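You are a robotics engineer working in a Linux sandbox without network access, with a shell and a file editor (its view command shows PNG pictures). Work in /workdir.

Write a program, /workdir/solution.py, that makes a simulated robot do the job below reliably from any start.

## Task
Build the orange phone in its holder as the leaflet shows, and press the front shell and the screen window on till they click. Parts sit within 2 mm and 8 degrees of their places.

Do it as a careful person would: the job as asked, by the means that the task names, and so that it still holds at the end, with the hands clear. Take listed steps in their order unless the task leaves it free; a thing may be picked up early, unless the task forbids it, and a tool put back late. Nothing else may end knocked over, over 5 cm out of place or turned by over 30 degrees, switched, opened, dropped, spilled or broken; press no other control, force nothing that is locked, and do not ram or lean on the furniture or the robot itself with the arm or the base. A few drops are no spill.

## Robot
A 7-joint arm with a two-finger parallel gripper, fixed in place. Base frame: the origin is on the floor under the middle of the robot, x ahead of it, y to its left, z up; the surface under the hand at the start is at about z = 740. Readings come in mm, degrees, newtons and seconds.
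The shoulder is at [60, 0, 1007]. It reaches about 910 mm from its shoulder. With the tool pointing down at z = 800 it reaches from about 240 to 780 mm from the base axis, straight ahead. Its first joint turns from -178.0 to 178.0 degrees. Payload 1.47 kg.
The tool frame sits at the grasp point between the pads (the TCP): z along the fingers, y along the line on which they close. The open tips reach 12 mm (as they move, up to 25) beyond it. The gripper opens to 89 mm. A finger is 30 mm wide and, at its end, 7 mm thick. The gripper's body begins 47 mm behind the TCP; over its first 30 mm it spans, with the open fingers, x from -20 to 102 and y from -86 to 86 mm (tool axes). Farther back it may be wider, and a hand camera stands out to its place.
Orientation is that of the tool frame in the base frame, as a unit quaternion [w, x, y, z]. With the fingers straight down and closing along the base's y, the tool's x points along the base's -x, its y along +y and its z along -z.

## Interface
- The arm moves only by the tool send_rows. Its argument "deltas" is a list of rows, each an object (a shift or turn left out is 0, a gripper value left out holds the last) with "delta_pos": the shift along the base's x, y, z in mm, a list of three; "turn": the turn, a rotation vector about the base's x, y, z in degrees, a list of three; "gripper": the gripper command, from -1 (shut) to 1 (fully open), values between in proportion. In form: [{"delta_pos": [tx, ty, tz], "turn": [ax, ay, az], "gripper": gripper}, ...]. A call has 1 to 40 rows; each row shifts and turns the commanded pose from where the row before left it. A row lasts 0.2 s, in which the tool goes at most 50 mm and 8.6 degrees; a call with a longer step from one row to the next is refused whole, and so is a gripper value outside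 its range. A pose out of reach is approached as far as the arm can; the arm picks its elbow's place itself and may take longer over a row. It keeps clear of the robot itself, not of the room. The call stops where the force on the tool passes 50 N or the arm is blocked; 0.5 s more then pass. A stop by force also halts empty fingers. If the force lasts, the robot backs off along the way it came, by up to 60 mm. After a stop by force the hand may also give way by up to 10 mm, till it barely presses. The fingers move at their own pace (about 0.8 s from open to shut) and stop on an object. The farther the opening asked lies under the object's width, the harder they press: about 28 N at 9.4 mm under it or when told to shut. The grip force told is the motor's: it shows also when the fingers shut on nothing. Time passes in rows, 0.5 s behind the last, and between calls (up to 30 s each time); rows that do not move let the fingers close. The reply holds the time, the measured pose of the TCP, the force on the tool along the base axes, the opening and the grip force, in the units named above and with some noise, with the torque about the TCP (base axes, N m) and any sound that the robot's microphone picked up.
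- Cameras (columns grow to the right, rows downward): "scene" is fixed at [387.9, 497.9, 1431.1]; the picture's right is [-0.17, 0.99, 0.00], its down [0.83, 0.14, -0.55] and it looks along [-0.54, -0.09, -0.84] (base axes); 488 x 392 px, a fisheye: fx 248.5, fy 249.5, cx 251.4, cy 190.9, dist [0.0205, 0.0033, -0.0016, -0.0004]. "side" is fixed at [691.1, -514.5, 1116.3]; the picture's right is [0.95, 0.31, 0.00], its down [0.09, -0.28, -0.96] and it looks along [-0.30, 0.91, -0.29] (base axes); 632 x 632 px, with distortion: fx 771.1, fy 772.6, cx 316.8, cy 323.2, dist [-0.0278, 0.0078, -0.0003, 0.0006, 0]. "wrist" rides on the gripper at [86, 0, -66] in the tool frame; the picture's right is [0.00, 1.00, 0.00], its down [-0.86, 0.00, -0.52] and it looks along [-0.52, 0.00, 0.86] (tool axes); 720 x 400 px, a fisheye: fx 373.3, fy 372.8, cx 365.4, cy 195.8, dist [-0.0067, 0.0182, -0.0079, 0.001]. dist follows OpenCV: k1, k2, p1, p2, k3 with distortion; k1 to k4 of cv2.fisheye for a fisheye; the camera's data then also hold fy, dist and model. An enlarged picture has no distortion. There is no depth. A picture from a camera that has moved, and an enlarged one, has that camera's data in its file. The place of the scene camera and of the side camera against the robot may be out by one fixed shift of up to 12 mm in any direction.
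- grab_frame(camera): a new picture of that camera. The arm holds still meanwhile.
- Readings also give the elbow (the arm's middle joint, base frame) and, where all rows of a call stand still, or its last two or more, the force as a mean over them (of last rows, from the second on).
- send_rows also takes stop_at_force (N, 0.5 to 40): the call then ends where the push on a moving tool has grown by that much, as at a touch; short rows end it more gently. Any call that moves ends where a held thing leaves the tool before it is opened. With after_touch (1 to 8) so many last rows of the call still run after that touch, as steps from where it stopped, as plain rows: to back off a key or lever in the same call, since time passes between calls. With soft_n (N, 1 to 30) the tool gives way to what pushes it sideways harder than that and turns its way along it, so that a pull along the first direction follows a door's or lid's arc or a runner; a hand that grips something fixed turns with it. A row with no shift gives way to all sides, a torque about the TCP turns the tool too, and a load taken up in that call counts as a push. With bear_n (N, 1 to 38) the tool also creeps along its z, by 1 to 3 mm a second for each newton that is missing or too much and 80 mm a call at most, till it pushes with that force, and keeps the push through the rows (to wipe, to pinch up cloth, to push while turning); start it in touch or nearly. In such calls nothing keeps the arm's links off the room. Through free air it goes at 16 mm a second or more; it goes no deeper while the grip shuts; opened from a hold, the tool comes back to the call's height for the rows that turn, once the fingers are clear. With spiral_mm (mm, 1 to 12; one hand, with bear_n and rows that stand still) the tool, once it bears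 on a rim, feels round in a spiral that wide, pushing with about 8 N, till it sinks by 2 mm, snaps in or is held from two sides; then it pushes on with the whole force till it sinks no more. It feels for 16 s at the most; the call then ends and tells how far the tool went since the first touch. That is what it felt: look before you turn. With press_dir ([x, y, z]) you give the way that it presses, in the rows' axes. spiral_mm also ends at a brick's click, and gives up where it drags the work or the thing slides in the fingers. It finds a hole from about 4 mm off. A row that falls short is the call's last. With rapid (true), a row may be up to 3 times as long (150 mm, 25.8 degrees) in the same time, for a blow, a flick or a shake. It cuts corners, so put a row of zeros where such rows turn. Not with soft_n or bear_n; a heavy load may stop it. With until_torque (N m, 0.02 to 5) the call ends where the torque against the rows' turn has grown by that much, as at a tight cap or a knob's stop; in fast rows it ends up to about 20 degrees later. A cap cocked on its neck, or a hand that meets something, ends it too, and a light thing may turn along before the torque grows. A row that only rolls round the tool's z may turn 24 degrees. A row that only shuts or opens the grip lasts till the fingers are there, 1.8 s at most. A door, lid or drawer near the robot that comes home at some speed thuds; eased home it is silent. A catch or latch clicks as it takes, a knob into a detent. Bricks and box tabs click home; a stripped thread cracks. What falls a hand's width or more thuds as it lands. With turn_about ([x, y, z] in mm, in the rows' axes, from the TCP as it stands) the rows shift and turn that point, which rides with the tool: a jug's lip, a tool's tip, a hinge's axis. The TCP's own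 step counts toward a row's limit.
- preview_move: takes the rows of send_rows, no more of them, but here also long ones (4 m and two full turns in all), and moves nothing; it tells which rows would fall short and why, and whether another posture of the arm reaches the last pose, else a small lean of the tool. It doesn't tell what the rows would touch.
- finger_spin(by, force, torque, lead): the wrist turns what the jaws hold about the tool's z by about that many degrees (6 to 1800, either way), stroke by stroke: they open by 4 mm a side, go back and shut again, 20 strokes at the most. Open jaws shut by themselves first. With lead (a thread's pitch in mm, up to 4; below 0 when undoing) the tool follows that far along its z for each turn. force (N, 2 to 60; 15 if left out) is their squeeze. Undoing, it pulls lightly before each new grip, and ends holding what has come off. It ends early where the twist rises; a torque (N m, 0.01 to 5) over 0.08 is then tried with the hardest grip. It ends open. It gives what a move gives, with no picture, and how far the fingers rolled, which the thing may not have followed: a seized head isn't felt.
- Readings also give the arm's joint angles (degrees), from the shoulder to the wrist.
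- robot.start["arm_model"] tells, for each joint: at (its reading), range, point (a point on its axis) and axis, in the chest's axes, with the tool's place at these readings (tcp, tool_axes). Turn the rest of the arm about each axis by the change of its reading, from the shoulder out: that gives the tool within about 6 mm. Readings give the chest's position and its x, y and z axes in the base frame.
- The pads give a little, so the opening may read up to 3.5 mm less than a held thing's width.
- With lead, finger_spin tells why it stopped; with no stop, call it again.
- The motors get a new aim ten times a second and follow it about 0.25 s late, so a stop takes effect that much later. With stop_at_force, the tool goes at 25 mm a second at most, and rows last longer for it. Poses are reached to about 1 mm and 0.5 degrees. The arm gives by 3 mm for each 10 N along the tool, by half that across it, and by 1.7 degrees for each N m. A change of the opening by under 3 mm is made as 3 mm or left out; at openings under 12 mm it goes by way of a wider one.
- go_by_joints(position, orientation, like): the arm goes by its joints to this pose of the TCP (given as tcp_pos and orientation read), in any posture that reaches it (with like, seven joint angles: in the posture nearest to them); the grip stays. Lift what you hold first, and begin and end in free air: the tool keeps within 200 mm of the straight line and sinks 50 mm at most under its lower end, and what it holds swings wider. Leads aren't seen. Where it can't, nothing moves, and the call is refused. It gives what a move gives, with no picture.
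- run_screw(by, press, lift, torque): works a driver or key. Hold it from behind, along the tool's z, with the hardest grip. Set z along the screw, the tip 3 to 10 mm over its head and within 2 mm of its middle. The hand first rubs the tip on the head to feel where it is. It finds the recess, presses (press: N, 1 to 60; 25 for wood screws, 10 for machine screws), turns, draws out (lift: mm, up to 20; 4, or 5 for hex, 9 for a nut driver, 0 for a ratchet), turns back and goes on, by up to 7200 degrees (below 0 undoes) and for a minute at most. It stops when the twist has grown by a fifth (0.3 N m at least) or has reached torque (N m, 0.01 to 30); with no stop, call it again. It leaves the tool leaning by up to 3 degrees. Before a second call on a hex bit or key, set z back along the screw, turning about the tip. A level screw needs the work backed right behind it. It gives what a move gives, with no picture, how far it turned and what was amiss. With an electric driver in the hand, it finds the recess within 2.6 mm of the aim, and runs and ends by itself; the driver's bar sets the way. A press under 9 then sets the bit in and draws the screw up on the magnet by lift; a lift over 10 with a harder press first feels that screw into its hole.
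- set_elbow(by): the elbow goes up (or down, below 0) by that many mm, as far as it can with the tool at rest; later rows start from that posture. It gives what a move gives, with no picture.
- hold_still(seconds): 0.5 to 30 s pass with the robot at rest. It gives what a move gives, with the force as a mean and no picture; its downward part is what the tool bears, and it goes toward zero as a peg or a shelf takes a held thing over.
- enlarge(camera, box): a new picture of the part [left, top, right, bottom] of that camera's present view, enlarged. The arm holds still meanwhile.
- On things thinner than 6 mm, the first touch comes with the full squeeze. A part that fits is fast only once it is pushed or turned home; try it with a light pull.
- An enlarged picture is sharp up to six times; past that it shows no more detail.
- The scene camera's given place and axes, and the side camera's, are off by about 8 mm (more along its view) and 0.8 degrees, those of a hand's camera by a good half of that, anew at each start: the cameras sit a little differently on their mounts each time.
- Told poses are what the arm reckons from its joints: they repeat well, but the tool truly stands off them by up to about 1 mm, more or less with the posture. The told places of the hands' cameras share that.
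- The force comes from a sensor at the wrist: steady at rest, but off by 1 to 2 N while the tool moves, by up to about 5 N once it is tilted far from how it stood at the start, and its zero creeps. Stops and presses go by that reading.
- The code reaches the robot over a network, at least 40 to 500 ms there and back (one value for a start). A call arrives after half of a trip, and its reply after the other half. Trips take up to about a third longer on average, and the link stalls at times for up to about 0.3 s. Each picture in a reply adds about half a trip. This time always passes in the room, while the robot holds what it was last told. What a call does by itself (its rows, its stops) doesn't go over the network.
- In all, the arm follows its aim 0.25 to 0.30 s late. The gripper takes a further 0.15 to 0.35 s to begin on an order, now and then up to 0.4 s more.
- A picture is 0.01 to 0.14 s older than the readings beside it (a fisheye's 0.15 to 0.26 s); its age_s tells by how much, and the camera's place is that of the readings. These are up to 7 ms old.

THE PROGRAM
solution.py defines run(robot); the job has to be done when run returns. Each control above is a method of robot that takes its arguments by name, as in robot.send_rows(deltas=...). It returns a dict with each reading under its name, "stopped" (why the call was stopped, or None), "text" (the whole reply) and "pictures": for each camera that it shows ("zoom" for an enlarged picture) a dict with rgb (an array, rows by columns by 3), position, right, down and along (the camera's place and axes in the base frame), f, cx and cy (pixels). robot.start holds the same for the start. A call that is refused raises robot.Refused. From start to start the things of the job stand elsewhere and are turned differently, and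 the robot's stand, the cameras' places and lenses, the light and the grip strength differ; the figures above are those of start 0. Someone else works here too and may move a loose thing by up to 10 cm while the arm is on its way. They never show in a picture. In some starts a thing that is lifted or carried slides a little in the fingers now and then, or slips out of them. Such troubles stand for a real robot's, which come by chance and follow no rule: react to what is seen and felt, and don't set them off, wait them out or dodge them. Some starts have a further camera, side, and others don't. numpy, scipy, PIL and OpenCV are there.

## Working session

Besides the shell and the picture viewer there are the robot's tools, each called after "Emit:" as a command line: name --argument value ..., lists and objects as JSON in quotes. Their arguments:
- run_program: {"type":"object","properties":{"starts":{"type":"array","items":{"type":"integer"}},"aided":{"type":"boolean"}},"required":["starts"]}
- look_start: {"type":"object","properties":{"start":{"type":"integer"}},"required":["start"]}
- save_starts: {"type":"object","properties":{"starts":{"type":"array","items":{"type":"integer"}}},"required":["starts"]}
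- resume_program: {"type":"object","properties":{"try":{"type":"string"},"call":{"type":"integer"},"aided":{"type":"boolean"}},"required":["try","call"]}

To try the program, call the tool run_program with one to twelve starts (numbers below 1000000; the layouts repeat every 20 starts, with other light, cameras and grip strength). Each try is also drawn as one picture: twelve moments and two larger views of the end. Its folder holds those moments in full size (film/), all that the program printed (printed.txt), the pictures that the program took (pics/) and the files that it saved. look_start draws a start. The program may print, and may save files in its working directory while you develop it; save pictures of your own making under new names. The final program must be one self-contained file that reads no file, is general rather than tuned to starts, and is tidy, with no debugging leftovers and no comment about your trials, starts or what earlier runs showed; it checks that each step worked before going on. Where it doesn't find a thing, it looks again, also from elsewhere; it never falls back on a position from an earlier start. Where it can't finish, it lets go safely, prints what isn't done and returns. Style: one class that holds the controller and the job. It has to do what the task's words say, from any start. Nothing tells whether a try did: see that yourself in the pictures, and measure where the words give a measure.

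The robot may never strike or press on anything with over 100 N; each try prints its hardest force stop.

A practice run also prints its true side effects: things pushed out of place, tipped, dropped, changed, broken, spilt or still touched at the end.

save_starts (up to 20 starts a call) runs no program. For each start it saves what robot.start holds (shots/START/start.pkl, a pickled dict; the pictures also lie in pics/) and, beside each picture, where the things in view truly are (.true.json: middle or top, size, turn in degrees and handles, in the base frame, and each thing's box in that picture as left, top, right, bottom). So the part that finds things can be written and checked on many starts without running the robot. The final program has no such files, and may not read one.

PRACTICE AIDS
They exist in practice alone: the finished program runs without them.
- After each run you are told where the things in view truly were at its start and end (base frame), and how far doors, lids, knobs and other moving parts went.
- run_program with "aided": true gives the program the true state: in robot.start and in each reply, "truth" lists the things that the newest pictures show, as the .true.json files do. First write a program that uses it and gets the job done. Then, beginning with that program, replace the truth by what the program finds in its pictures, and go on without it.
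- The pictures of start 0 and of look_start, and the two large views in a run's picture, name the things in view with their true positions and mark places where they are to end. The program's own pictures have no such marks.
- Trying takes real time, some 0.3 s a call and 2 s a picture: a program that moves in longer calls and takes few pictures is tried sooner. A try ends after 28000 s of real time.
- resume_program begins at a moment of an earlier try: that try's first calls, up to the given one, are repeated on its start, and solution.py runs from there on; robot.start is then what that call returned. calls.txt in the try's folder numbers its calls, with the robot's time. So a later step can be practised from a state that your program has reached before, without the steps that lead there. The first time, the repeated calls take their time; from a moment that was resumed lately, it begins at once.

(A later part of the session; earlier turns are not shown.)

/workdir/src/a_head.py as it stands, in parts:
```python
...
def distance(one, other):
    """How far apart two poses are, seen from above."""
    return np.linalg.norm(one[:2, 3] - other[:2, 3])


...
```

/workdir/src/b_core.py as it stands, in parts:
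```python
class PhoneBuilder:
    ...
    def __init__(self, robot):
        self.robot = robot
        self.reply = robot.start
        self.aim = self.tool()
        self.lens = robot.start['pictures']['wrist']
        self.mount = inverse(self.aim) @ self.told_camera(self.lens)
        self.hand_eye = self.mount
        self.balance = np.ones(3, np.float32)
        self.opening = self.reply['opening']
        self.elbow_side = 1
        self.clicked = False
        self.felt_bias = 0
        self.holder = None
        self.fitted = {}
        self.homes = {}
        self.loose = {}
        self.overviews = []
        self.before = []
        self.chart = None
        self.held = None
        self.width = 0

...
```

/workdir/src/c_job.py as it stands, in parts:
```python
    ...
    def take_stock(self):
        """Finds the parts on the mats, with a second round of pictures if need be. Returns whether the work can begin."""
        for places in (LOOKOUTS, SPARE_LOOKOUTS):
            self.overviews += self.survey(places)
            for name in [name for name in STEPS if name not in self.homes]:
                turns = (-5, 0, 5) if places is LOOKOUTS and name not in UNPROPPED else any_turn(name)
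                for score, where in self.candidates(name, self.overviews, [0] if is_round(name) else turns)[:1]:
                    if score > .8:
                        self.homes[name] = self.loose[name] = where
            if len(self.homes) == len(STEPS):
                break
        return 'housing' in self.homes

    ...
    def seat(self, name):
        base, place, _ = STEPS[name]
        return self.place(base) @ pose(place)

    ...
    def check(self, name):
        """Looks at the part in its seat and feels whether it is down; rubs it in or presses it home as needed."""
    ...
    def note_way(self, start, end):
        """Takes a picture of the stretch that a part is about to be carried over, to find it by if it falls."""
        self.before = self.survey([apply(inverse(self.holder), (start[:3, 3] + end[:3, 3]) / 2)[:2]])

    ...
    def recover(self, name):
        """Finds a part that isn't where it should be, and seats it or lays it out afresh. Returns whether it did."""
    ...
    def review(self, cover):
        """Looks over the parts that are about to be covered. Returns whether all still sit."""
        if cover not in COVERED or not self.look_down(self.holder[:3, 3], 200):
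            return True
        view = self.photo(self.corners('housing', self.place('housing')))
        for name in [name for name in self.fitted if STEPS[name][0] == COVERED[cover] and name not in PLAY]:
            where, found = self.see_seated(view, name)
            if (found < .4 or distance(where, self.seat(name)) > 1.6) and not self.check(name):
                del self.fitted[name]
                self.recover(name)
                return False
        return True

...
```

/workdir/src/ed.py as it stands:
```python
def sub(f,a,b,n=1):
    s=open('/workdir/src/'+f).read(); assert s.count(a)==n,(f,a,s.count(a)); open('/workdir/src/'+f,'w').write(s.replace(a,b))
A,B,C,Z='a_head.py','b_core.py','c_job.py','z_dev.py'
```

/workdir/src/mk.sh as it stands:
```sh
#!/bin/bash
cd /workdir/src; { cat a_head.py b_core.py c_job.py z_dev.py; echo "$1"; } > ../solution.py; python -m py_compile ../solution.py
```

Emit:
run_program --starts '[1173,1176,1184,1185,1188,1190,1191,1199]' --aided true

```text
start 1173: the program ran to its end; ended at 716 s after 308 calls; force stops 0; side effects: none; picture: runs/035_start1173/film.png
truly, at the start (base frame, mm): rear housing middle [444.0, 416.0, 752.0], turned -43.0 degrees; phone cell middle [700.0, 212.0, 756.0], turned -45.0 degrees; ringer middle [745.0, 172.0, 756.0], turned -45.0 degrees; vibrator motor middle [609.0, 116.0, 756.0], turned -45.0 degrees; rear camera middle [652.0, 73.0, 756.0], turned -45.0 degrees; torch diode middle [574.0, 80.0, 756.0], turned -45.0 degrees; torch diode middle [616.0, 38.0, 756.0], turned -45.0 degrees; earphone connector middle [691.0, 28.0, 756.0], turned -45.0 degrees; aerial strip middle [666.0, 139.0, 756.0], turned -45.0 degrees; charging connector middle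 [657.0, -6.0, 756.0], turned -45.0 degrees; mouthpiece capsule middle [539.0, 45.0, 756.0], turned -45.0 degrees; main board middle [766.0, 100.0, 754.0], turned -45.0 degrees; phone screen middle [359.0, 324.0, 755.0], turned -43.0 degrees; earpiece middle [581.0, 3.0, 755.0], turned -45.0 degrees; call key strip middle [376.0, 207.0, 757.0], turned -43.0 degrees; number pad middle [306.0, 267.0, 757.0], turned -43.0 degrees
truly, at the end (base frame, mm): rear housing middle [568.0, 229.0, 756.0], turned -45.0 degrees; phone cell middle [700.0, 212.0, 756.0], turned -45.0 degrees; ringer middle [745.0, 172.0, 756.0], turned -45.0 degrees; vibrator motor middle [609.0, 116.0, 756.0], turned -45.0 degrees; rear camera middle [603.0, 261.0, 755.0], turned -45.0 degrees; torch diode middle [574.0, 80.0, 756.0], turned -45.0 degrees; torch diode middle [616.0, 38.0, 756.0], turned -45.0 degrees; earphone connector middle [691.0, 28.0, 756.0], turned -45.0 degrees; aerial strip middle [666.0, 139.0, 756.0], turned -45.0 degrees; charging connector middle [657.0, -6.0, 756.0], turned -45.0 degrees; mouthpiece capsule middle [539.0, 45.0, 756.0], turned -45.0 degrees; main board middle [568.0, 228.0, 760.0], turned -45.0 degrees; phone screen middle [359.0, 324.0, 755.0], turned -43.0 degrees; earpiece middle [581.0, 3.0, 755.0], turned -45.0 degrees; call key strip middle [376.0, 207.0, 757.0], turned -43.0 degrees; number pad middle [537.0, 198.0, 763.0], turned -45.0 degrees
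toss camera:2/3R1 toss toss number :3/5R2 | fitted 4

start 1176: the program ran to its end; ended at 1109 s after 448 calls; force stops 0; side effects: none; picture: runs/035_start1176/film.png
truly, at the start (base frame, mm): rear housing middle [399.0, 525.0, 752.0], turned -44.0 degrees; phone cell middle [676.0, 307.0, 756.0], turned -43.0 degrees; ringer middle [722.0, 269.0, 756.0], turned -43.0 degrees; vibrator motor middle [588.0, 209.0, 756.0], turned -43.0 degrees; rear camera middle [631.0, 167.0, 756.0], turned -43.0 degrees; torch diode middle [553.0, 172.0, 756.0], turned -43.0 degrees; torch diode middle [597.0, 131.0, 756.0], turned -43.0 degrees; earphone connector middle [672.0, 123.0, 756.0], turned -43.0 degrees; aerial strip middle [644.0, 233.0, 756.0], turned -43.0 degrees; charging connector middle [639.0, 88.0, 756.0], turned -43.0 degrees; mouthpiece capsule middle [519.0, 136.0, 756.0], turned -43.0 degrees; main board middle [745.0, 197.0, 754.0], turned -43.0 degrees; phone screen middle [311.0, 434.0, 755.0], turned -44.0 degrees; earpiece middle [563.0, 95.0, 755.0], turned -43.0 degrees; call key strip middle [326.0, 317.0, 757.0], turned -44.0 degrees; number pad middle [258.0, 379.0, 757.0], turned -44.0 degrees
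truly, at the end (base frame, mm): rear housing middle [533.0, 335.0, 756.0], turned -45.0 degrees; phone cell middle [523.0, 325.0, 755.0], turned -45.0 degrees; ringer middle [722.0, 269.0, 756.0], turned -43.0 degrees; vibrator motor middle [588.0, 208.0, 756.0], turned -43.0 degrees; rear camera middle [568.0, 367.0, 755.0], turned -45.0 degrees; torch diode middle [554.0, 172.0, 756.0], turned -43.0 degrees; torch diode middle [597.0, 131.0, 756.0], turned -43.0 degrees; earphone connector middle [672.0, 123.0, 756.0], turned -43.0 degrees; aerial strip middle [644.0, 233.0, 756.0], turned -43.0 degrees; charging connector middle [640.0, 88.0, 756.0], turned -43.0 degrees; mouthpiece capsule middle [519.0, 136.0, 756.0], turned -43.0 degrees; main board middle [533.0, 335.0, 760.0], turned -45.0 degrees; phone screen middle [311.0, 434.0, 755.0], turned -44.0 degrees; earpiece middle [574.0, 376.0, 762.0], turned 135.0 degrees; call key strip middle [326.0, 317.0, 757.0], turned -44.0 degrees; number pad middle [258.0, 379.0, 757.0], turned -44.0 degrees
toss noswing drag cell:2/5R4 toss camera:2/9R4 toss earpiec:2/3R1 | fitted 5

start 1184: the program ran to its end; ended at 1363 s after 493 calls; force stops 0; side effects: none; picture: runs/035_start1184/film.png
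truly, at the start (base frame, mm): rear housing middle [514.0, 128.0, 752.0], turned -92.0 degrees; phone cell middle [538.0, -200.0, 756.0], turned -85.0 degrees; ringer middle [548.0, -259.0, 756.0], turned -85.0 degrees; vibrator motor middle [407.0, -216.0, 756.0], turned -85.0 degrees; rear camera middle [413.0, -275.0, 756.0], turned -85.0 degrees; torch diode middle [357.0, -220.0, 756.0], turned -85.0 degrees; torch diode middle [363.0, -280.0, 756.0], turned -85.0 degrees; earphone connector middle [414.0, -335.0, 756.0], turned -85.0 degrees; aerial strip middle [465.0, -235.0, 756.0], turned -85.0 degrees; charging connector middle [366.0, -340.0, 756.0], turned -85.0 degrees; mouthpiece capsule middle [308.0, -224.0, 756.0], turned -85.0 degrees; main board middle [518.0, -328.0, 754.0], turned -85.0 degrees; phone screen middle [388.0, 132.0, 755.0], turned -92.0 degrees; earpiece middle [313.0, -284.0, 755.0], turned -85.0 degrees; call key strip middle [311.0, 43.0, 757.0], turned -92.0 degrees; number pad middle [311.0, 135.0, 757.0], turned -92.0 degrees
truly, at the end (base frame, mm): rear housing middle [464.0, -90.0, 756.0], turned -90.0 degrees; phone cell middle [538.0, -200.0, 756.0], turned -85.0 degrees; ringer middle [548.0, -260.0, 756.0], turned -85.0 degrees; vibrator motor middle [407.0, -216.0, 756.0], turned -85.0 degrees; rear camera middle [413.0, -276.0, 756.0], turned -85.0 degrees; torch diode middle [357.0, -220.0, 756.0], turned -85.0 degrees; torch diode middle [363.0, -280.0, 756.0], turned -85.0 degrees; earphone connector middle [414.0, -336.0, 756.0], turned -85.0 degrees; aerial strip middle [465.0, -235.0, 756.0], turned -85.0 degrees; charging connector middle [404.0, -82.0, 757.0], turned -95.0 degrees; mouthpiece capsule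 middle [308.0, -225.0, 756.0], turned -85.0 degrees; main board middle [464.0, -90.0, 761.0], turned -90.0 degrees; phone screen middle [388.0, 132.0, 755.0], turned -92.0 degrees; earpiece middle [313.0, -285.0, 755.0], turned -85.0 degrees; call key strip middle [311.0, 43.0, 757.0], turned -92.0 degrees; number pad middle [311.0, 135.0, 757.0], turned -92.0 degrees
toss chargin:2/11R5 toss toss drag drag drag drag board:3/5R8 | fitted 3

start 1185: the program ran to its end; ended at 823 s after 368 calls; force stops 0; side effects: none; picture: runs/035_start1185/film.png
truly, at the start (base frame, mm): rear housing middle [516.0, 71.0, 752.0], turned -92.0 degrees; phone cell middle [535.0, -254.0, 756.0], turned -91.0 degrees; ringer middle [538.0, -314.0, 756.0], turned -91.0 degrees; vibrator motor middle [403.0, -257.0, 756.0], turned -91.0 degrees; rear camera middle [402.0, -317.0, 756.0], turned -91.0 degrees; torch diode middle [353.0, -256.0, 756.0], turned -91.0 degrees; torch diode middle [352.0, -316.0, 756.0], turned -91.0 degrees; earphone connector middle [398.0, -377.0, 756.0], turned -91.0 degrees; aerial strip middle [459.0, -282.0, 756.0], turned -91.0 degrees; charging connector middle [350.0, -376.0, 756.0], turned -91.0 degrees; mouthpiece capsule middle [303.0, -256.0, 756.0], turned -91.0 degrees; main board middle [502.0, -380.0, 754.0], turned -91.0 degrees; phone screen middle [390.0, 76.0, 755.0], turned -92.0 degrees; earpiece middle [302.0, -316.0, 755.0], turned -91.0 degrees; call key strip middle [312.0, -13.0, 757.0], turned -92.0 degrees; number pad middle [313.0, 79.0, 757.0], turned -92.0 degrees
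truly, at the end (base frame, mm): rear housing middle [464.0, -140.0, 756.0], turned -90.0 degrees; phone cell middle [450.0, -140.0, 755.0], turned -90.0 degrees; ringer middle [538.0, -314.0, 756.0], turned -91.0 degrees; vibrator motor middle [490.0, -156.0, 755.0], turned -90.0 degrees; rear camera middle [402.0, -317.0, 756.0], turned -91.0 degrees; torch diode middle [353.0, -256.0, 756.0], turned -91.0 degrees; torch diode middle [352.0, -316.0, 756.0], turned -91.0 degrees; earphone connector middle [398.0, -377.0, 756.0], turned -91.0 degrees; aerial strip middle [459.0, -281.0, 756.0], turned -91.0 degrees; charging connector middle [350.0, -376.0, 756.0], turned -91.0 degrees; mouthpiece capsule middle [303.0, -256.0, 756.0], turned -91.0 degrees; main board middle [463.0, -140.0, 760.0], turned -90.0 degrees; phone screen middle [390.0, 76.0, 755.0], turned -92.0 degrees; earpiece middle [302.0, -316.0, 755.0], turned -91.0 degrees; call key strip middle [448.0, -140.0, 763.0], turned -90.0 degrees; number pad middle [313.0, 79.0, 757.0], turned -92.0 degrees
toss cell:2/3R1 toss noswing noswing motor:2/3R1 toss call ke:2/3R1 | fitted 5

start 1188: the program ran to its end; ended at 838 s after 304 calls; force stops 0; side effects: none; picture: runs/035_start1188/film.png
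truly, at the start (base frame, mm): rear housing middle [506.0, 114.0, 752.0], turned -89.0 degrees; phone cell middle [556.0, -191.0, 756.0], turned -90.0 degrees; ringer middle [560.0, -251.0, 756.0], turned -90.0 degrees; vibrator motor middle [424.0, -195.0, 756.0], turned -90.0 degrees; rear camera middle [424.0, -255.0, 756.0], turned -90.0 degrees; torch diode middle [374.0, -195.0, 756.0], turned -90.0 degrees; torch diode middle [374.0, -255.0, 756.0], turned -90.0 degrees; earphone connector middle [420.0, -315.0, 756.0], turned -90.0 degrees; aerial strip middle [480.0, -219.0, 756.0], turned -90.0 degrees; charging connector middle [372.0, -315.0, 756.0], turned -90.0 degrees; mouthpiece capsule middle [324.0, -195.0, 756.0], turned -90.0 degrees; main board middle [524.0, -317.0, 754.0], turned -90.0 degrees; phone screen middle [380.0, 112.0, 755.0], turned -89.0 degrees; earpiece middle [324.0, -255.0, 755.0], turned -90.0 degrees; call key strip middle [308.0, 19.0, 757.0], turned -89.0 degrees; number pad middle [303.0, 111.0, 757.0], turned -89.0 degrees
truly, at the end (base frame, mm): rear housing middle [464.0, -90.0, 756.0], turned -90.0 degrees; phone cell middle [556.0, -191.0, 756.0], turned -90.0 degrees; ringer middle [560.0, -251.0, 756.0], turned -90.0 degrees; vibrator motor middle [424.0, -195.0, 756.0], turned -90.0 degrees; rear camera middle [424.0, -255.0, 756.0], turned -90.0 degrees; torch diode middle [374.0, -195.0, 756.0], turned -90.0 degrees; torch diode middle [374.0, -255.0, 756.0], turned -90.0 degrees; earphone connector middle [420.0, -315.0, 756.0], turned -90.0 degrees; aerial strip middle [480.0, -219.0, 756.0], turned -90.0 degrees; charging connector middle [372.0, -315.0, 756.0], turned -90.0 degrees; mouthpiece capsule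 middle [404.0, -102.0, 755.0], turned -81.0 degrees; main board middle [464.0, -91.0, 760.0], turned -90.0 degrees; phone screen middle [380.0, 112.0, 755.0], turned -89.0 degrees; earpiece middle [523.0, -91.0, 762.0], turned -90.0 degrees; call key strip middle [308.0, 19.0, 757.0], turned -89.0 degrees; number pad middle [303.0, 111.0, 757.0], turned -89.0 degrees
toss mouthpi:2/3R1 toss board:2/3R1 toss earpiec:2/3R1 | fitted 4

start 1190: the program ran to its end; ended at 748 s after 328 calls; force stops 0; side effects: none; picture: runs/035_start1190/film.png
truly, at the start (base frame, mm): rear housing middle [524.0, 483.0, 752.0], turned -47.0 degrees; phone cell middle [782.0, 282.0, 756.0], turned -45.0 degrees; ringer middle [827.0, 243.0, 756.0], turned -45.0 degrees; vibrator motor middle [691.0, 187.0, 756.0], turned -45.0 degrees; rear camera middle [734.0, 144.0, 756.0], turned -45.0 degrees; torch diode middle [656.0, 151.0, 756.0], turned -45.0 degrees; torch diode middle [698.0, 109.0, 756.0], turned -45.0 degrees; earphone connector middle [773.0, 99.0, 756.0], turned -45.0 degrees; aerial strip middle [748.0, 209.0, 756.0], turned -45.0 degrees; charging connector middle [739.0, 65.0, 756.0], turned -45.0 degrees; mouthpiece capsule middle [620.0, 116.0, 756.0], turned -45.0 degrees; main board middle [848.0, 171.0, 754.0], turned -45.0 degrees; phone screen middle [431.0, 397.0, 755.0], turned -47.0 degrees; earpiece middle [663.0, 74.0, 755.0], turned -45.0 degrees; call key strip middle [439.0, 279.0, 757.0], turned -47.0 degrees; number pad middle [375.0, 345.0, 757.0], turned -47.0 degrees
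truly, at the end (base frame, mm): rear housing middle [640.0, 300.0, 756.0], turned -45.0 degrees; phone cell middle [782.0, 282.0, 756.0], turned -45.0 degrees; ringer middle [827.0, 243.0, 756.0], turned -45.0 degrees; vibrator motor middle [691.0, 187.0, 756.0], turned -45.0 degrees; rear camera middle [734.0, 144.0, 756.0], turned -45.0 degrees; torch diode middle [674.0, 350.0, 755.0], turned 135.0 degrees; torch diode middle [698.0, 109.0, 756.0], turned -45.0 degrees; earphone connector middle [773.0, 99.0, 756.0], turned -45.0 degrees; aerial strip middle [748.0, 209.0, 756.0], turned -45.0 degrees; charging connector middle [739.0, 65.0, 756.0], turned -45.0 degrees; mouthpiece capsule middle [620.0, 116.0, 756.0], turned -45.0 degrees; main board middle [640.0, 300.0, 760.0], turned -45.0 degrees; phone screen middle [430.0, 397.0, 755.0], turned -44.0 degrees; earpiece middle [682.0, 341.0, 762.0], turned -45.0 degrees; call key strip middle [439.0, 280.0, 757.0], turned -47.0 degrees; number pad middle [610.0, 269.0, 763.0], turned -45.0 degrees
toss left di:2/3R1 toss earpiec:2/3R1 toss number :2/3R1 | fitted 5

start 1191: the program ran to its end; ended at 778 s after 326 calls; force stops 0; side effects: none; picture: runs/035_start1191/film.png
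truly, at the start (base frame, mm): rear housing middle [384.0, 409.0, 752.0], turned -46.0 degrees; phone cell middle [629.0, 217.0, 756.0], turned -42.0 degrees; ringer middle [676.0, 180.0, 756.0], turned -42.0 degrees; vibrator motor middle [543.0, 117.0, 756.0], turned -42.0 degrees; rear camera middle [588.0, 77.0, 756.0], turned -42.0 degrees; torch diode middle [510.0, 80.0, 756.0], turned -42.0 degrees; torch diode middle [554.0, 40.0, 756.0], turned -42.0 degrees; earphone connector middle [629.0, 33.0, 756.0], turned -42.0 degrees; aerial strip middle [599.0, 142.0, 756.0], turned -42.0 degrees; charging connector middle [597.0, -2.0, 756.0], turned -42.0 degrees; mouthpiece capsule middle [476.0, 43.0, 756.0], turned -42.0 degrees; main board middle [701.0, 109.0, 754.0], turned -42.0 degrees; phone screen middle [294.0, 321.0, 755.0], turned -46.0 degrees; earpiece middle [520.0, 3.0, 755.0], turned -42.0 degrees; call key strip middle [305.0, 203.0, 757.0], turned -46.0 degrees; number pad middle [239.0, 267.0, 757.0], turned -46.0 degrees
truly, at the end (base frame, mm): rear housing middle [498.0, 229.0, 756.0], turned -45.0 degrees; phone cell middle [629.0, 217.0, 756.0], turned -42.0 degrees; ringer middle [676.0, 180.0, 756.0], turned -42.0 degrees; vibrator motor middle [543.0, 117.0, 756.0], turned -42.0 degrees; rear camera middle [588.0, 77.0, 756.0], turned -42.0 degrees; torch diode middle [510.0, 80.0, 756.0], turned -42.0 degrees; torch diode middle [549.0, 263.0, 755.0], turned -45.0 degrees; earphone connector middle [629.0, 33.0, 756.0], turned -42.0 degrees; aerial strip middle [599.0, 142.0, 756.0], turned -42.0 degrees; charging connector middle [597.0, -2.0, 756.0], turned -42.0 degrees; mouthpiece capsule middle [476.0, 43.0, 756.0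], turned -42.0 degrees; main board middle [499.0, 229.0, 760.0], turned -45.0 degrees; phone screen middle [294.0, 321.0, 755.0], turned -46.0 degrees; earpiece middle [540.0, 271.0, 762.0], turned -45.0 degrees; call key strip middle [305.0, 203.0, 757.0], turned -46.0 degrees; number pad middle [239.0, 267.0, 757.0], turned -46.0 degrees
toss right d:2/5R1 toss toss earpiec:3/6R2 | fitted 4

start 1199: the program ran to its end; ended at 1061 s after 407 calls; force stops 0; side effects: none; picture: runs/035_start1199/film.png
truly, at the start (base frame, mm): rear housing middle [303.0, 496.0, 752.0], turned -44.0 degrees; phone cell middle [563.0, 270.0, 756.0], turned -45.0 degrees; ringer middle [608.0, 230.0, 756.0], turned -45.0 degrees; vibrator motor middle [472.0, 174.0, 756.0], turned -45.0 degrees; rear camera middle [515.0, 131.0, 756.0], turned -45.0 degrees; torch diode middle [437.0, 138.0, 756.0], turned -45.0 degrees; torch diode middle [479.0, 96.0, 756.0], turned -45.0 degrees; earphone connector middle [554.0, 86.0, 756.0], turned -45.0 degrees; aerial strip middle [529.0, 196.0, 756.0], turned -45.0 degrees; charging connector middle [520.0, 52.0, 756.0], turned -45.0 degrees; mouthpiece capsule middle [402.0, 103.0, 756.0], turned -45.0 degrees; main board middle [629.0, 158.0, 754.0], turned -45.0 degrees; phone screen middle [216.0, 404.0, 755.0], turned -44.0 degrees; earpiece middle [444.0, 61.0, 755.0], turned -45.0 degrees; call key strip middle [232.0, 287.0, 757.0], turned -44.0 degrees; number pad middle [163.0, 349.0, 757.0], turned -44.0 degrees
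truly, at the end (base frame, mm): rear housing middle [427.0, 300.0, 756.0], turned -45.0 degrees; phone cell middle [565.0, 269.0, 756.0], turned -46.0 degrees; ringer middle [591.0, 240.0, 749.0], turned -52.0 degrees; vibrator motor middle [457.0, 307.0, 755.0], turned -46.0 degrees; rear camera middle [516.0, 130.0, 756.0], turned -46.0 degrees; torch diode middle [439.0, 138.0, 756.0], turned -46.0 degrees; torch diode middle [481.0, 95.0, 756.0], turned -46.0 degrees; earphone connector middle [555.0, 84.0, 756.0], turned -46.0 degrees; aerial strip middle [515.0, 176.0, 750.0], turned -8.0 degrees; charging connector middle [521.0, 51.0, 756.0], turned -46.0 degrees; mouthpiece capsule middle [403.0, 103.0, 756.0], turned -46.0 degrees; main board middle [427.0, 300.0, 760.0], turned -46.0 degrees; phone screen middle [215.0, 404.0, 755.0], turned -40.0 degrees; earpiece middle [445.0, 60.0, 755.0], turned -46.0 degrees; call key strip middle [232.0, 287.0, 757.0], turned -44.0 degrees; number pad middle [396.0, 269.0, 763.0], turned -45.0 degrees
toss motor:2/3R1 toss drag drag board:2/3R7 toss number :2/3R1 | fitted 4
```

```bash
cd /workdir && awk '/ASSEMBLE charging/{n++} n==2' runs/035_start1184/log.txt | awk '/^INSERT board/{exit} 1' | grep -v "^      \|state" | cut -c1-130 | tail -n 42 | head -32; grep "^TOSS\|^RESCUE ('board\|^   drag" runs/035_start1184/log.txt | cut -c1-100
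```

```text
   fit#62 charging connector/end f=0.09 d=[0.28 -0.48 0.00] [0.00 0.00 -67.82] at [-224.60 18.07 -4.32] [-0.00 0.00 -7.57]
   recognise 0.05 back [-225.33 18.22 -4.31][-0.00 0.00 -23.60]
   examine None
EXAMINE [-225.15 18.07 -4.32][-0.00 0.00 60.25] 18
   TRUE [-178.68 -27.60 -1.32] yaw 63 tilt 0 [746.0, 752.0]
   fit#63 charging connector/top f=0.05 d=[-0.49 -1.56 0.00] [0.00 0.00 -74.65] at [-224.04 16.87 -4.32] [-0.00 0.00 -14.41]
   fit#64 charging connector/back f=0.07 d=[-7.67 -4.46 0.04] [0.00 -0.00 -2.74] at [-225.09 9.20 -4.27] [-0.00 0.00 57.51]
   fit#65 charging connector/side f=0.07 d=[-5.52 -6.90 0.01] [0.00 0.00 -78.68] at [-221.90 9.85 -4.31] [-0.00 0.00 -18.43]
   fit#66 charging connector/end f=0.09 d=[-5.62 -4.42 0.02] [-0.00 -0.00 81.83] at [-224.10 11.00 -4.30] [-0.00 0.00 142.08]
   recognise 0.05 end [-224.10 11.00 -4.30][-0.00 0.00 142.08]
   examine None
   TRUE [-178.68 -27.60 -1.32] yaw 63 tilt 0 [746.0, 752.0]
   arrivals#207 ['[-178.76 -27.06]', '[-124.81 -71.59]', '[-232.47 -138.76]']
EXAMINE [-178.31 -26.32 -4.32][-0.00 0.00 -0.00] 3.5
   TRUE [-178.68 -27.60 -1.32] yaw 63 tilt 0 [746.0, 752.0]
   fit#67 charging connector/top f=0.86 d=[-0.86 -1.39 -0.45] [0.00 0.00 63.42] at [-179.16 -27.71 -4.76] [-0.00 0.00 63.42]
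   fit#68 charging connector/back f=0.96 d=[-0.86 -1.36 -0.55] [-0.00 -0.00 63.33] at [-179.17 -27.67 -4.87] [-0.00 0.00 63.33]
   fit#69 charging connector/side f=0.49 d=[-0.23 -0.82 -0.22] [0.00 0.00 60.29] at [-178.54 -27.14 -4.54] [-0.00 0.00 60.29]
   fit#70 charging connector/end f=0.59 d=[-1.12 -0.87 -0.02] [0.00 -0.00 63.48] at [-179.42 -27.18 -4.34] [-0.00 0.00 63.48]
   recognise 1.23 top [-179.16 -27.71 -4.76][-0.00 0.00 63.42]
   TRUE [-178.68 -27.60 -1.32] yaw 63 tilt 0 [746.0, 752.0]
   fit#71 charging connector/top f=0.62 d=[0.47 -0.08 0.00] [-0.00 -0.00 0.03] at [-178.89 -27.32 -4.76] [-0.00 0.00 63.46]
   examine ('top', '[-179.16 -27.84 -4.32][-0.00 0.00 63.42]')
RESCUE ('charging connector', 'top') [-179.16 -27.84 -4.32][-0.00 0.00 63.42] 0
   TRUE [-178.68 -27.60 -1.32] yaw 63 tilt 0 [746.0, 752.0]
   grips [(0, 20, 0, '0.5'), (0, 32, 0, '0.5'), (0, 45, 0, '0.5'), (0, 10, 0, '0.5'), (-180, 32, 0, '0.5')]
   touch True tip -3.98 proud -11.98
   touch True part-seat [-212.55 74.68 -6.71] [-0.10 0.14 -1.85]
   touch True part-seat [-212.55 74.68 -6.71] [-0.10 0.14 -1.85]
RELEASE charging connector
EXAMINE [-219.17 14.21 -4.32][-0.00 0.00 -1.85] 8
   TRUE [-218.86 14.23 -1.32] yaw -2 tilt 0 [746.0, 752.0]
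TOSS charging connector [28.87 -65.12 0.00] 25
TOSS board [8.27 -6.66 0.00] 17.313811731923742
RESCUE ('board', 'top') [5.76 -6.74 6.57][-3.22 3.07 15.27] 0
TOSS board [40.13 3.71 0.00] 9.03459897750793
RESCUE ('board', 'top') [42.47 0.15 0.77][-0.42 27.27 1.40] 0
   drag True [20.89 -149.06 0.77][-0.42 27.27 1.40]
RESCUE ('board', 'top') [42.70 -0.09 1.67][-0.41 27.16 1.12] 1
RESCUE ('board', 'top') [48.26 3.55 -0.17][1.43 18.41 6.36] 2
   drag True [48.26 -4.45 -0.38][1.20 19.16 7.77]
RESCUE ('board', 'top') [47.07 1.53 0.03][1.08 19.60 5.05] 3
RESCUE ('board', 'top') [53.92 1.07 -2.40][-0.18 18.94 0.03] 4
   drag True [53.92 -118.93 -3.41][6.32 0.00 0.01]
RESCUE ('board', 'top') [48.02 -116.05 -4.74][1.99 14.89 -15.80] 0
   drag True [23.82 -152.69 -4.74][1.99 14.89 -15.80]
RESCUE ('board', 'top') [37.72 -144.48 -10.13][-0.00 0.00 -27.69] 0
```

```bash
cd /workdir && awk '/ASSEMBLE charging/{n++} n==3' runs/035_start1184/log.txt | awk '/^ASSEMBLE board/{exit} 1' | grep -v "^      \|state\|holder f=\|housing f=" | cut -c1-130 | uniq | tail -n 26;  awk '/^CHECK board/{n++} n' runs/035_start1184/log.txt | grep "touch\|RUB\|check\|TRUE" | tail -n 6
```

```text
INSPECT charging connector
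   TRUE [-218.86 14.23 -1.32] yaw -2 tilt 0 [746.0, 752.0]
   fit#77 charging connector f=0.81 d=[0.30 0.07 0.00] [-0.00 -0.00 -0.18] at [-218.64 14.38 -4.32] [-0.00 -0.00 -2.10]
   TRUE [-218.86 14.23 -1.32] yaw -2 tilt 0 [746.0, 752.0]
   fit#78 charging connector f=0.81 d=[-0.11 0.09 0.00] [-0.00 -0.00 0.27] at [-218.75 14.47 -4.32] [-0.00 -0.00 -1.83]
   inspect [-218.77 14.47 -4.44][-0.00 -0.00 -1.83]
PICK charging connector
   touch True tip -3.76 proud -11.76
   fit#79 charging connector f=0.79 d=[0.26 0.02 0.00] [-0.00 0.00 -0.00] at [-218.50 14.48 -3.76] [-0.00 -0.00 -1.84]
   pick True low 3.40 lean 25 dz 0
INSERT charging connector
   TRUE [-218.86 14.23 20.68] yaw -2 tilt 0 [768.0, 774.0]
   fit#80 charging connector f=0.66 d=[-0.22 0.06 -0.00] [-0.00 0.00 -0.00] at [-218.72 14.71 17.66] [-0.27 0.05 -1.88]
   TRUE [-8.54 -60.88 20.68] yaw 0 tilt 0 [768.0, 774.0]
   fit#81 charging connector f=0.62 d=[0.02 0.01 0.00] [-0.00 0.00 -0.00] at [-8.04 -60.14 17.68] [0.12 0.28 0.04]
   TRUE [-8.54 -60.88 20.68] yaw 0 tilt 0 [768.0, 774.0]
   touch False part-seat [0.15 0.23 0.34] [0.07 -0.15 -0.09]
   insert True
RELEASE charging connector
CHECK charging connector
   TRUE [-7.10 -61.84 4.59] yaw 0 tilt 0 [752.0, 758.0]
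   TRUE [-6.76 -61.93 4.87] yaw 0 tilt 0 [752.0, 758.0]
   fit#86 charging connector f=0.82 d=[0.08 0.02 -0.00] [-0.00 0.00 0.07] at [-6.68 -60.64 2.00] [-0.00 0.00 0.08]
   touch True tip 7.97 proud -0.03
   check True
=> charging connector True off [0.08 0.02] picks 2 touches 11 t=681 real 364
   touch True tip 10.38 proud 0.88
   RUB [0.63 -0.20 -0.00]
   TRUE [0.13 -0.77 10.69] yaw 0 tilt 1 [758.0, 763.0]
   touch True tip 10.19 proud 0.69
   check True
=> board True off [-0.44 -0.14] picks 3 touches 5 t=1361 real 612
```

```bash
cd /workdir/src && cat > /tmp/e.py <<'E'
from ed import *
sub(B,'''        self.clicked = False
        self.felt_bias''','''        self.clicked = False
        self.shaken = False
        self.felt_bias''')
sub(C,'''        self.loose[name] = where
        self.note_way(''','''        self.loose[name] = where
        self.shaken |= distance(where, self.holder) < 100
        self.note_way(''')
sub(C,'''        """Looks over the parts that are about to be covered. Returns whether all still sit."""''','''        """Looks over the parts that are about to be covered, and feels them after a mishap. Returns whether all sit."""''')
sub(C,'''            if (found < .4 or distance(where, self.seat(name)) > 1.6) and not self.check(name):
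                del self.fitted[name]
                self.recover(name)
                return False
''','''            if (self.shaken or found < .4 or distance(where, self.seat(name)) > 1.6) and not self.check(name):
                del self.fitted[name]
                self.recover(name)
                return False
        self.shaken = False
''')
E
PYTHONPATH=. python /tmp/e.py; ./mk.sh "GOON=False; TOSS=lambda g:['board',str(g.choice(['shell','window'])),str(g.choice(['screen','call keys','ringer','aerial']))]"
```

```text
(no output)
```

Emit:
run_program --starts '[1200,1201,1203,1204,1206,1207,1209,1212]' --aided true

```text
start 1200: the program ran to its end; ended at 1792 s after 859 calls; force stops 0; side effects: none; picture: runs/036_start1200/film.png
truly, at the start (base frame, mm): rear housing middle [343.0, 436.0, 752.0], turned -47.0 degrees; phone cell middle [580.0, 249.0, 756.0], turned -44.0 degrees; ringer middle [626.0, 210.0, 756.0], turned -44.0 degrees; vibrator motor middle [491.0, 152.0, 756.0], turned -44.0 degrees; rear camera middle [534.0, 110.0, 756.0], turned -44.0 degrees; torch diode middle [456.0, 117.0, 756.0], turned -44.0 degrees; torch diode middle [499.0, 75.0, 756.0], turned -44.0 degrees; earphone connector middle [574.0, 66.0, 756.0], turned -44.0 degrees; aerial strip middle [547.0, 176.0, 756.0], turned -44.0 degrees; charging connector middle [540.0, 31.0, 756.0], turned -44.0 degrees; mouthpiece capsule middle [421.0, 81.0, 756.0], turned -44.0 degrees; main board middle [648.0, 138.0, 754.0], turned -44.0 degrees; phone screen middle [251.0, 350.0, 755.0], turned -47.0 degrees; earpiece middle [464.0, 39.0, 755.0], turned -44.0 degrees; call key strip middle [261.0, 232.0, 757.0], turned -47.0 degrees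; number pad middle [195.0, 297.0, 757.0], turned -47.0 degrees
truly, at the end (base frame, mm): rear housing middle [462.0, 265.0, 756.0], turned -45.0 degrees; phone cell middle [453.0, 255.0, 755.0], turned -45.0 degrees; ringer middle [474.0, 293.0, 755.0], turned -10.0 degrees; vibrator motor middle [493.0, 273.0, 755.0], turned -45.0 degrees; rear camera middle [497.0, 297.0, 755.0], turned -45.0 degrees; torch diode middle [497.0, 315.0, 755.0], turned -45.0 degrees; torch diode middle [512.0, 300.0, 755.0], turned -45.0 degrees; earphone connector middle [482.0, 312.0, 755.0], turned -45.0 degrees; aerial strip middle [428.0, 231.0, 755.0], turned -45.0 degrees; charging connector middle [415.0, 227.0, 755.0], turned -45.0 degrees; mouthpiece capsule middle [427.0, 215.0, 755.0], turned -44.0 degrees; main board middle [462.0, 265.0, 760.0], turned -45.0 degrees; phone screen middle [480.0, 283.0, 762.0], turned -45.0 degrees; earpiece middle [504.0, 307.0, 762.0], turned -45.0 degrees; call key strip middle [452.0, 255.0, 763.0], turned -45.0 degrees; number pad middle [432.0, 235.0, 763.0], turned -45.0 degrees
toss ringer:2/4R1 toss board:2/3R1 noswing toss window:2/3R1 | fitted 18

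start 1201: the program ran to its end; ended at 2212 s after 956 calls; force stops 0; side effects: none; picture: runs/036_start1201/film.png
truly, at the start (base frame, mm): rear housing middle [343.0, 446.0, 752.0], turned -44.0 degrees; phone cell middle [601.0, 242.0, 756.0], turned -47.0 degrees; ringer middle [645.0, 201.0, 756.0], turned -47.0 degrees; vibrator motor middle [508.0, 148.0, 756.0], turned -47.0 degrees; rear camera middle [549.0, 104.0, 756.0], turned -47.0 degrees; torch diode middle [471.0, 114.0, 756.0], turned -47.0 degrees; torch diode middle [513.0, 70.0, 756.0], turned -47.0 degrees; earphone connector middle [587.0, 58.0, 756.0], turned -47.0 degrees; aerial strip middle [565.0, 169.0, 756.0], turned -47.0 degrees; charging connector middle [552.0, 25.0, 756.0], turned -47.0 degrees; mouthpiece capsule middle [435.0, 79.0, 756.0], turned -47.0 degrees; main board middle [664.0, 128.0, 754.0], turned -47.0 degrees; phone screen middle [256.0, 355.0, 755.0], turned -44.0 degrees; earpiece middle [476.0, 36.0, 755.0], turned -47.0 degrees; call key strip middle [271.0, 238.0, 757.0], turned -44.0 degrees; number pad middle [203.0, 300.0, 757.0], turned -44.0 degrees
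truly, at the end (base frame, mm): rear housing middle [462.0, 264.0, 756.0], turned -45.0 degrees; phone cell middle [452.0, 254.0, 755.0], turned -45.0 degrees; ringer middle [473.0, 293.0, 755.0], turned -47.0 degrees; vibrator motor middle [492.0, 272.0, 755.0], turned -45.0 degrees; rear camera middle [497.0, 297.0, 755.0], turned -45.0 degrees; torch diode middle [512.0, 299.0, 755.0], turned -45.0 degrees; torch diode middle [497.0, 315.0, 755.0], turned -45.0 degrees; earphone connector middle [482.0, 311.0, 755.0], turned -45.0 degrees; aerial strip middle [427.0, 230.0, 755.0], turned -45.0 degrees; charging connector middle [414.0, 227.0, 755.0], turned -45.0 degrees; mouthpiece capsule middle [427.0, 214.0, 755.0], turned -51.0 degrees; main board middle [462.0, 264.0, 760.0], turned -45.0 degrees; phone screen middle [479.0, 281.0, 762.0], turned -45.0 degrees; earpiece middle [504.0, 306.0, 762.0], turned -45.0 degrees; call key strip middle [452.0, 254.0, 763.0], turned -45.0 degrees; number pad middle [431.0, 233.0, 763.0], turned -45.0 degrees
toss board:2/3R1 toss call ke:2/5R2 toss drag shell:2/3R2 | fitted 18

start 1203: the program ran to its end; ended at 1896 s after 872 calls; force stops 0; side effects: none; picture: runs/036_start1203/film.png
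truly, at the start (base frame, mm): rear housing middle [519.0, 483.0, 752.0], turned -45.0 degrees; phone cell middle [769.0, 294.0, 756.0], turned -47.0 degrees; ringer middle [813.0, 253.0, 756.0], turned -47.0 degrees; vibrator motor middle [676.0, 200.0, 756.0], turned -47.0 degrees; rear camera middle [717.0, 157.0, 756.0], turned -47.0 degrees; torch diode middle [640.0, 166.0, 756.0], turned -47.0 degrees; torch diode middle [681.0, 122.0, 756.0], turned -47.0 degrees; earphone connector middle [756.0, 110.0, 756.0], turned -47.0 degrees; aerial strip middle [733.0, 221.0, 756.0], turned -47.0 degrees; charging connector middle [721.0, 77.0, 756.0], turned -47.0 degrees; mouthpiece capsule middle [604.0, 131.0, 756.0], turned -47.0 degrees; main board middle [833.0, 180.0, 754.0], turned -47.0 degrees; phone screen middle [430.0, 393.0, 755.0], turned -45.0 degrees; earpiece middle [645.0, 88.0, 755.0], turned -47.0 degrees; call key strip middle [444.0, 276.0, 757.0], turned -45.0 degrees; number pad middle [376.0, 338.0, 757.0], turned -45.0 degrees
truly, at the end (base frame, mm): rear housing middle [639.0, 299.0, 756.0], turned -45.0 degrees; phone cell middle [629.0, 290.0, 755.0], turned -45.0 degrees; ringer middle [650.0, 328.0, 755.0], turned -47.0 degrees; vibrator motor middle [669.0, 307.0, 755.0], turned -45.0 degrees; rear camera middle [674.0, 331.0, 755.0], turned -45.0 degrees; torch diode middle [674.0, 350.0, 755.0], turned -45.0 degrees; torch diode middle [689.0, 334.0, 755.0], turned -45.0 degrees; earphone connector middle [659.0, 346.0, 755.0], turned -45.0 degrees; aerial strip middle [605.0, 265.0, 755.0], turned -45.0 degrees; charging connector middle [591.0, 262.0, 755.0], turned -45.0 degrees; mouthpiece capsule middle [604.0,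 249.0, 755.0], turned -47.0 degrees; main board middle [639.0, 300.0, 760.0], turned -45.0 degrees; phone screen middle [656.0, 317.0, 762.0], turned -45.0 degrees; earpiece middle [681.0, 341.0, 762.0], turned -45.0 degrees; call key strip middle [629.0, 290.0, 763.0], turned -45.0 degrees; number pad middle [608.0, 269.0, 763.0], turned -45.0 degrees
toss board:2/3R1 toss screen:2/3R1 toss FAIL window:1/0R1 | fitted 17

start 1204: the program ran to its end; ended at 2207 s after 985 calls; force stops 0; side effects: none; picture: runs/036_start1204/film.png
truly, at the start (base frame, mm): rear housing middle [514.0, 128.0, 752.0], turned -92.0 degrees; phone cell middle [538.0, -200.0, 756.0], turned -85.0 degrees; ringer middle [548.0, -259.0, 756.0], turned -85.0 degrees; vibrator motor middle [407.0, -216.0, 756.0], turned -85.0 degrees; rear camera middle [413.0, -275.0, 756.0], turned -85.0 degrees; torch diode middle [357.0, -220.0, 756.0], turned -85.0 degrees; torch diode middle [363.0, -280.0, 756.0], turned -85.0 degrees; earphone connector middle [414.0, -335.0, 756.0], turned -85.0 degrees; aerial strip middle [465.0, -235.0, 756.0], turned -85.0 degrees; charging connector middle [366.0, -340.0, 756.0], turned -85.0 degrees; mouthpiece capsule middle [308.0, -224.0, 756.0], turned -85.0 degrees; main board middle [518.0, -328.0, 754.0], turned -85.0 degrees; phone screen middle [388.0, 132.0, 755.0], turned -92.0 degrees; earpiece middle [313.0, -284.0, 755.0], turned -85.0 degrees; call key strip middle [311.0, 43.0, 757.0], turned -92.0 degrees; number pad middle [311.0, 135.0, 757.0], turned -92.0 degrees
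truly, at the end (base frame, mm): rear housing middle [464.0, -90.0, 756.0], turned -90.0 degrees; phone cell middle [450.0, -89.0, 755.0], turned -90.0 degrees; ringer middle [492.0, -78.0, 755.0], turned -85.0 degrees; vibrator motor middle [491.0, -105.0, 755.0], turned -89.0 degrees; rear camera middle [511.0, -91.0, 755.0], turned -90.0 degrees; torch diode middle [524.0, -100.0, 755.0], turned -90.0 degrees; torch diode middle [524.0, -78.0, 755.0], turned -89.0 degrees; earphone connector middle [511.0, -70.0, 755.0], turned -90.0 degrees; aerial strip middle [415.0, -90.0, 755.0], turned -90.0 degrees; charging connector middle [404.0, -83.0, 755.0], turned -89.0 degrees; mouthpiece capsule middle [404.0, -100.0, 755.0], turned -83.0 degrees; main board middle [464.0, -90.0, 760.0], turned -90.0 degrees; phone screen middle [488.0, -90.0, 762.0], turned -90.0 degrees; earpiece middle [523.0, -90.0, 762.0], turned -90.0 degrees; call key strip middle [450.0, -89.0, 763.0], turned -90.0 degrees; number pad middle [421.0, -89.0, 763.0], turned -90.0 degrees
toss board:2/3R3 toss noswing noswing call ke:2/3R1 toss shell:2/3R1 window:1/5 | fitted 18

start 1206: the program ran to its end; ended at 2152 s after 996 calls; force stops 1, the hardest at 50 N; side effects: none; picture: runs/036_start1206/film.png
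truly, at the start (base frame, mm): rear housing middle [513.0, 36.0, 752.0], turned -88.0 degrees; phone cell middle [547.0, -281.0, 756.0], turned -91.0 degrees; ringer middle [551.0, -341.0, 756.0], turned -91.0 degrees; vibrator motor middle [415.0, -283.0, 756.0], turned -91.0 degrees; rear camera middle [415.0, -343.0, 756.0], turned -91.0 degrees; torch diode middle [365.0, -283.0, 756.0], turned -91.0 degrees; torch diode middle [365.0, -343.0, 756.0], turned -91.0 degrees; earphone connector middle [410.0, -403.0, 756.0], turned -91.0 degrees; aerial strip middle [471.0, -308.0, 756.0], turned -91.0 degrees; charging connector middle [362.0, -403.0, 756.0], turned -91.0 degrees; mouthpiece capsule middle [315.0, -282.0, 756.0], turned -91.0 degrees; main board middle [514.0, -406.0, 754.0], turned -91.0 degrees; phone screen middle [387.0, 31.0, 755.0], turned -88.0 degrees; earpiece middle [315.0, -342.0, 755.0], turned -91.0 degrees; call key strip middle [317.0, -64.0, 757.0], turned -88.0 degrees; number pad middle [310.0, 28.0, 757.0], turned -88.0 degrees
truly, at the end (base frame, mm): rear housing middle [464.0, -190.0, 756.0], turned -90.0 degrees; phone cell middle [450.0, -190.0, 755.0], turned -90.0 degrees; ringer middle [492.0, -178.0, 755.0], turned -92.0 degrees; vibrator motor middle [491.0, -206.0, 755.0], turned -90.0 degrees; rear camera middle [511.0, -191.0, 755.0], turned -90.0 degrees; torch diode middle [524.0, -179.0, 755.0], turned -90.0 degrees; torch diode middle [524.0, -201.0, 755.0], turned -90.0 degrees; earphone connector middle [512.0, -171.0, 755.0], turned -90.0 degrees; aerial strip middle [415.0, -190.0, 755.0], turned -90.0 degrees; charging connector middle [404.0, -183.0, 755.0], turned -90.0 degrees; mouthpiece capsule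 middle [404.0, -201.0, 755.0], turned -90.0 degrees; main board middle [464.0, -190.0, 760.0], turned -90.0 degrees; phone screen middle [489.0, -189.0, 762.0], turned -90.0 degrees; earpiece middle [523.0, -190.0, 762.0], turned -90.0 degrees; call key strip middle [450.0, -190.0, 763.0], turned -90.0 degrees; number pad middle [421.0, -190.0, 763.0], turned -90.0 degrees
motor:1/3 toss board:2/3R1 toss noswing call ke:2/3R1 toss drag drag shell:2/3R3 window:1/3 | fitted 18

start 1207: the program ran to its end; ended at 1649 s after 787 calls; force stops 0; side effects: none; picture: runs/036_start1207/film.png
truly, at the start (base frame, mm): rear housing middle [519.0, 396.0, 752.0], turned -44.0 degrees; phone cell middle [773.0, 204.0, 756.0], turned -47.0 degrees; ringer middle [817.0, 162.0, 756.0], turned -47.0 degrees; vibrator motor middle [679.0, 111.0, 756.0], turned -47.0 degrees; rear camera middle [719.0, 67.0, 756.0], turned -47.0 degrees; torch diode middle [642.0, 77.0, 756.0], turned -47.0 degrees; torch diode middle [682.0, 33.0, 756.0], turned -47.0 degrees; earphone connector middle [757.0, 20.0, 756.0], turned -47.0 degrees; aerial strip middle [736.0, 131.0, 756.0], turned -47.0 degrees; charging connector middle [722.0, -12.0, 756.0], turned -47.0 degrees; mouthpiece capsule middle [605.0, 43.0, 756.0], turned -47.0 degrees; main board middle [835.0, 89.0, 754.0], turned -47.0 degrees; phone screen middle [431.0, 305.0, 755.0], turned -44.0 degrees; earpiece middle [646.0, -1.0, 755.0], turned -47.0 degrees; call key strip middle [446.0, 188.0, 757.0], turned -44.0 degrees; number pad middle [378.0, 250.0, 757.0], turned -44.0 degrees
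truly, at the end (base frame, mm): rear housing middle [639.0, 229.0, 756.0], turned -45.0 degrees; phone cell middle [629.0, 220.0, 755.0], turned -45.0 degrees; ringer middle [650.0, 258.0, 755.0], turned -48.0 degrees; vibrator motor middle [669.0, 237.0, 755.0], turned -45.0 degrees; rear camera middle [673.0, 261.0, 755.0], turned -45.0 degrees; torch diode middle [689.0, 264.0, 755.0], turned -45.0 degrees; torch diode middle [674.0, 279.0, 755.0], turned -45.0 degrees; earphone connector middle [659.0, 276.0, 755.0], turned -45.0 degrees; aerial strip middle [605.0, 194.0, 755.0], turned -45.0 degrees; charging connector middle [592.0, 191.0, 755.0], turned -45.0 degrees; mouthpiece capsule middle [604.0, 179.0, 755.0], turned -47.0 degrees; main board middle [639.0, 229.0, 760.0], turned -45.0 degrees; phone screen middle [656.0, 247.0, 762.0], turned -45.0 degrees; earpiece middle [680.0, 271.0, 762.0], turned -44.0 degrees; call key strip middle [629.0, 219.0, 763.0], turned -45.0 degrees; number pad middle [608.0, 198.0, 763.0], turned -45.0 degrees
toss board:2/4R1 toss screen:2/3R1 toss shell:2/3R1 | fitted 18

start 1209: the program ran to its end; ended at 2143 s after 975 calls; force stops 1, the hardest at 60 N; side effects: none; picture: runs/036_start1209/film.png
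truly, at the start (base frame, mm): rear housing middle [421.0, 448.0, 752.0], turned -47.0 degrees; phone cell middle [648.0, 251.0, 756.0], turned -44.0 degrees; ringer middle [694.0, 212.0, 756.0], turned -44.0 degrees; vibrator motor middle [560.0, 153.0, 756.0], turned -44.0 degrees; rear camera middle [603.0, 112.0, 756.0], turned -44.0 degrees; torch diode middle [525.0, 117.0, 756.0], turned -44.0 degrees; torch diode middle [568.0, 76.0, 756.0], turned -44.0 degrees; earphone connector middle [643.0, 67.0, 756.0], turned -44.0 degrees; aerial strip middle [616.0, 177.0, 756.0], turned -44.0 degrees; charging connector middle [610.0, 32.0, 756.0], turned -44.0 degrees; mouthpiece capsule middle [490.0, 81.0, 756.0], turned -44.0 degrees; main board middle [717.0, 140.0, 754.0], turned -44.0 degrees; phone screen middle [329.0, 361.0, 755.0], turned -47.0 degrees; earpiece middle [533.0, 40.0, 755.0], turned -44.0 degrees; call key strip middle [339.0, 244.0, 757.0], turned -47.0 degrees; number pad middle [273.0, 308.0, 757.0], turned -47.0 degrees
truly, at the end (base frame, mm): rear housing middle [533.0, 264.0, 756.0], turned -45.0 degrees; phone cell middle [522.0, 255.0, 755.0], turned -45.0 degrees; ringer middle [544.0, 293.0, 755.0], turned -44.0 degrees; vibrator motor middle [563.0, 273.0, 755.0], turned -45.0 degrees; rear camera middle [567.0, 296.0, 755.0], turned -45.0 degrees; torch diode middle [582.0, 299.0, 755.0], turned -45.0 degrees; torch diode middle [567.0, 315.0, 755.0], turned -45.0 degrees; earphone connector middle [553.0, 312.0, 755.0], turned -45.0 degrees; aerial strip middle [498.0, 229.0, 755.0], turned -45.0 degrees; charging connector middle [485.0, 226.0, 755.0], turned -45.0 degrees; mouthpiece capsule middle [498.0, 214.0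, 755.0], turned -43.0 degrees; main board middle [532.0, 264.0, 760.0], turned -45.0 degrees; phone screen middle [549.0, 282.0, 762.0], turned -45.0 degrees; earpiece middle [573.0, 306.0, 762.0], turned -45.0 degrees; call key strip middle [522.0, 254.0, 763.0], turned -45.0 degrees; number pad middle [501.0, 234.0, 763.0], turned -45.0 degrees
toss drag drag drag board:2/3R7 earpiec:1/3R1 toss screen:2/3R1 toss window:2/3R1 | fitted 18

start 1212: the program ran to its end; ended at 1836 s after 842 calls; force stops 0; side effects: none; picture: runs/036_start1212/film.png
truly, at the start (base frame, mm): rear housing middle [426.0, 519.0, 752.0], turned -46.0 degrees; phone cell middle [676.0, 304.0, 756.0], turned -47.0 degrees; ringer middle [720.0, 263.0, 756.0], turned -47.0 degrees; vibrator motor middle [583.0, 211.0, 756.0], turned -47.0 degrees; rear camera middle [624.0, 167.0, 756.0], turned -47.0 degrees; torch diode middle [547.0, 176.0, 756.0], turned -47.0 degrees; torch diode middle [588.0, 133.0, 756.0], turned -47.0 degrees; earphone connector middle [662.0, 121.0, 756.0], turned -47.0 degrees; aerial strip middle [640.0, 232.0, 756.0], turned -47.0 degrees; charging connector middle [628.0, 88.0, 756.0], turned -47.0 degrees; mouthpiece capsule middle [510.0, 142.0, 756.0], turned -47.0 degrees; main board middle [739.0, 191.0, 754.0], turned -47.0 degrees; phone screen middle [336.0, 431.0, 755.0], turned -46.0 degrees; earpiece middle [551.0, 98.0, 755.0], turned -47.0 degrees; call key strip middle [347.0, 314.0, 757.0], turned -46.0 degrees; number pad middle [281.0, 377.0, 757.0], turned -46.0 degrees
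truly, at the end (base frame, mm): rear housing middle [533.0, 335.0, 756.0], turned -45.0 degrees; phone cell middle [522.0, 325.0, 755.0], turned -45.0 degrees; ringer middle [544.0, 364.0, 755.0], turned -56.0 degrees; vibrator motor middle [563.0, 342.0, 755.0], turned -45.0 degrees; rear camera middle [567.0, 366.0, 755.0], turned -45.0 degrees; torch diode middle [583.0, 370.0, 755.0], turned -45.0 degrees; torch diode middle [568.0, 385.0, 755.0], turned -45.0 degrees; earphone connector middle [553.0, 382.0, 755.0], turned -45.0 degrees; aerial strip middle [498.0, 301.0, 755.0], turned -46.0 degrees; charging connector middle [486.0, 297.0, 755.0], turned -45.0 degrees; mouthpiece capsule middle [498.0, 284.0, 755.0], turned -46.0 degrees; main board middle [533.0, 335.0, 760.0], turned -45.0 degrees; phone screen middle [549.0, 353.0, 762.0], turned -45.0 degrees; earpiece middle [574.0, 377.0, 762.0], turned -45.0 degrees; call key strip middle [522.0, 325.0, 763.0], turned -45.0 degrees; number pad middle [502.0, 304.0, 763.0], turned -45.0 degrees
toss ringer:2/3R1 toss board:2/3R1 toss window:2/4R1 | fitted 18
```

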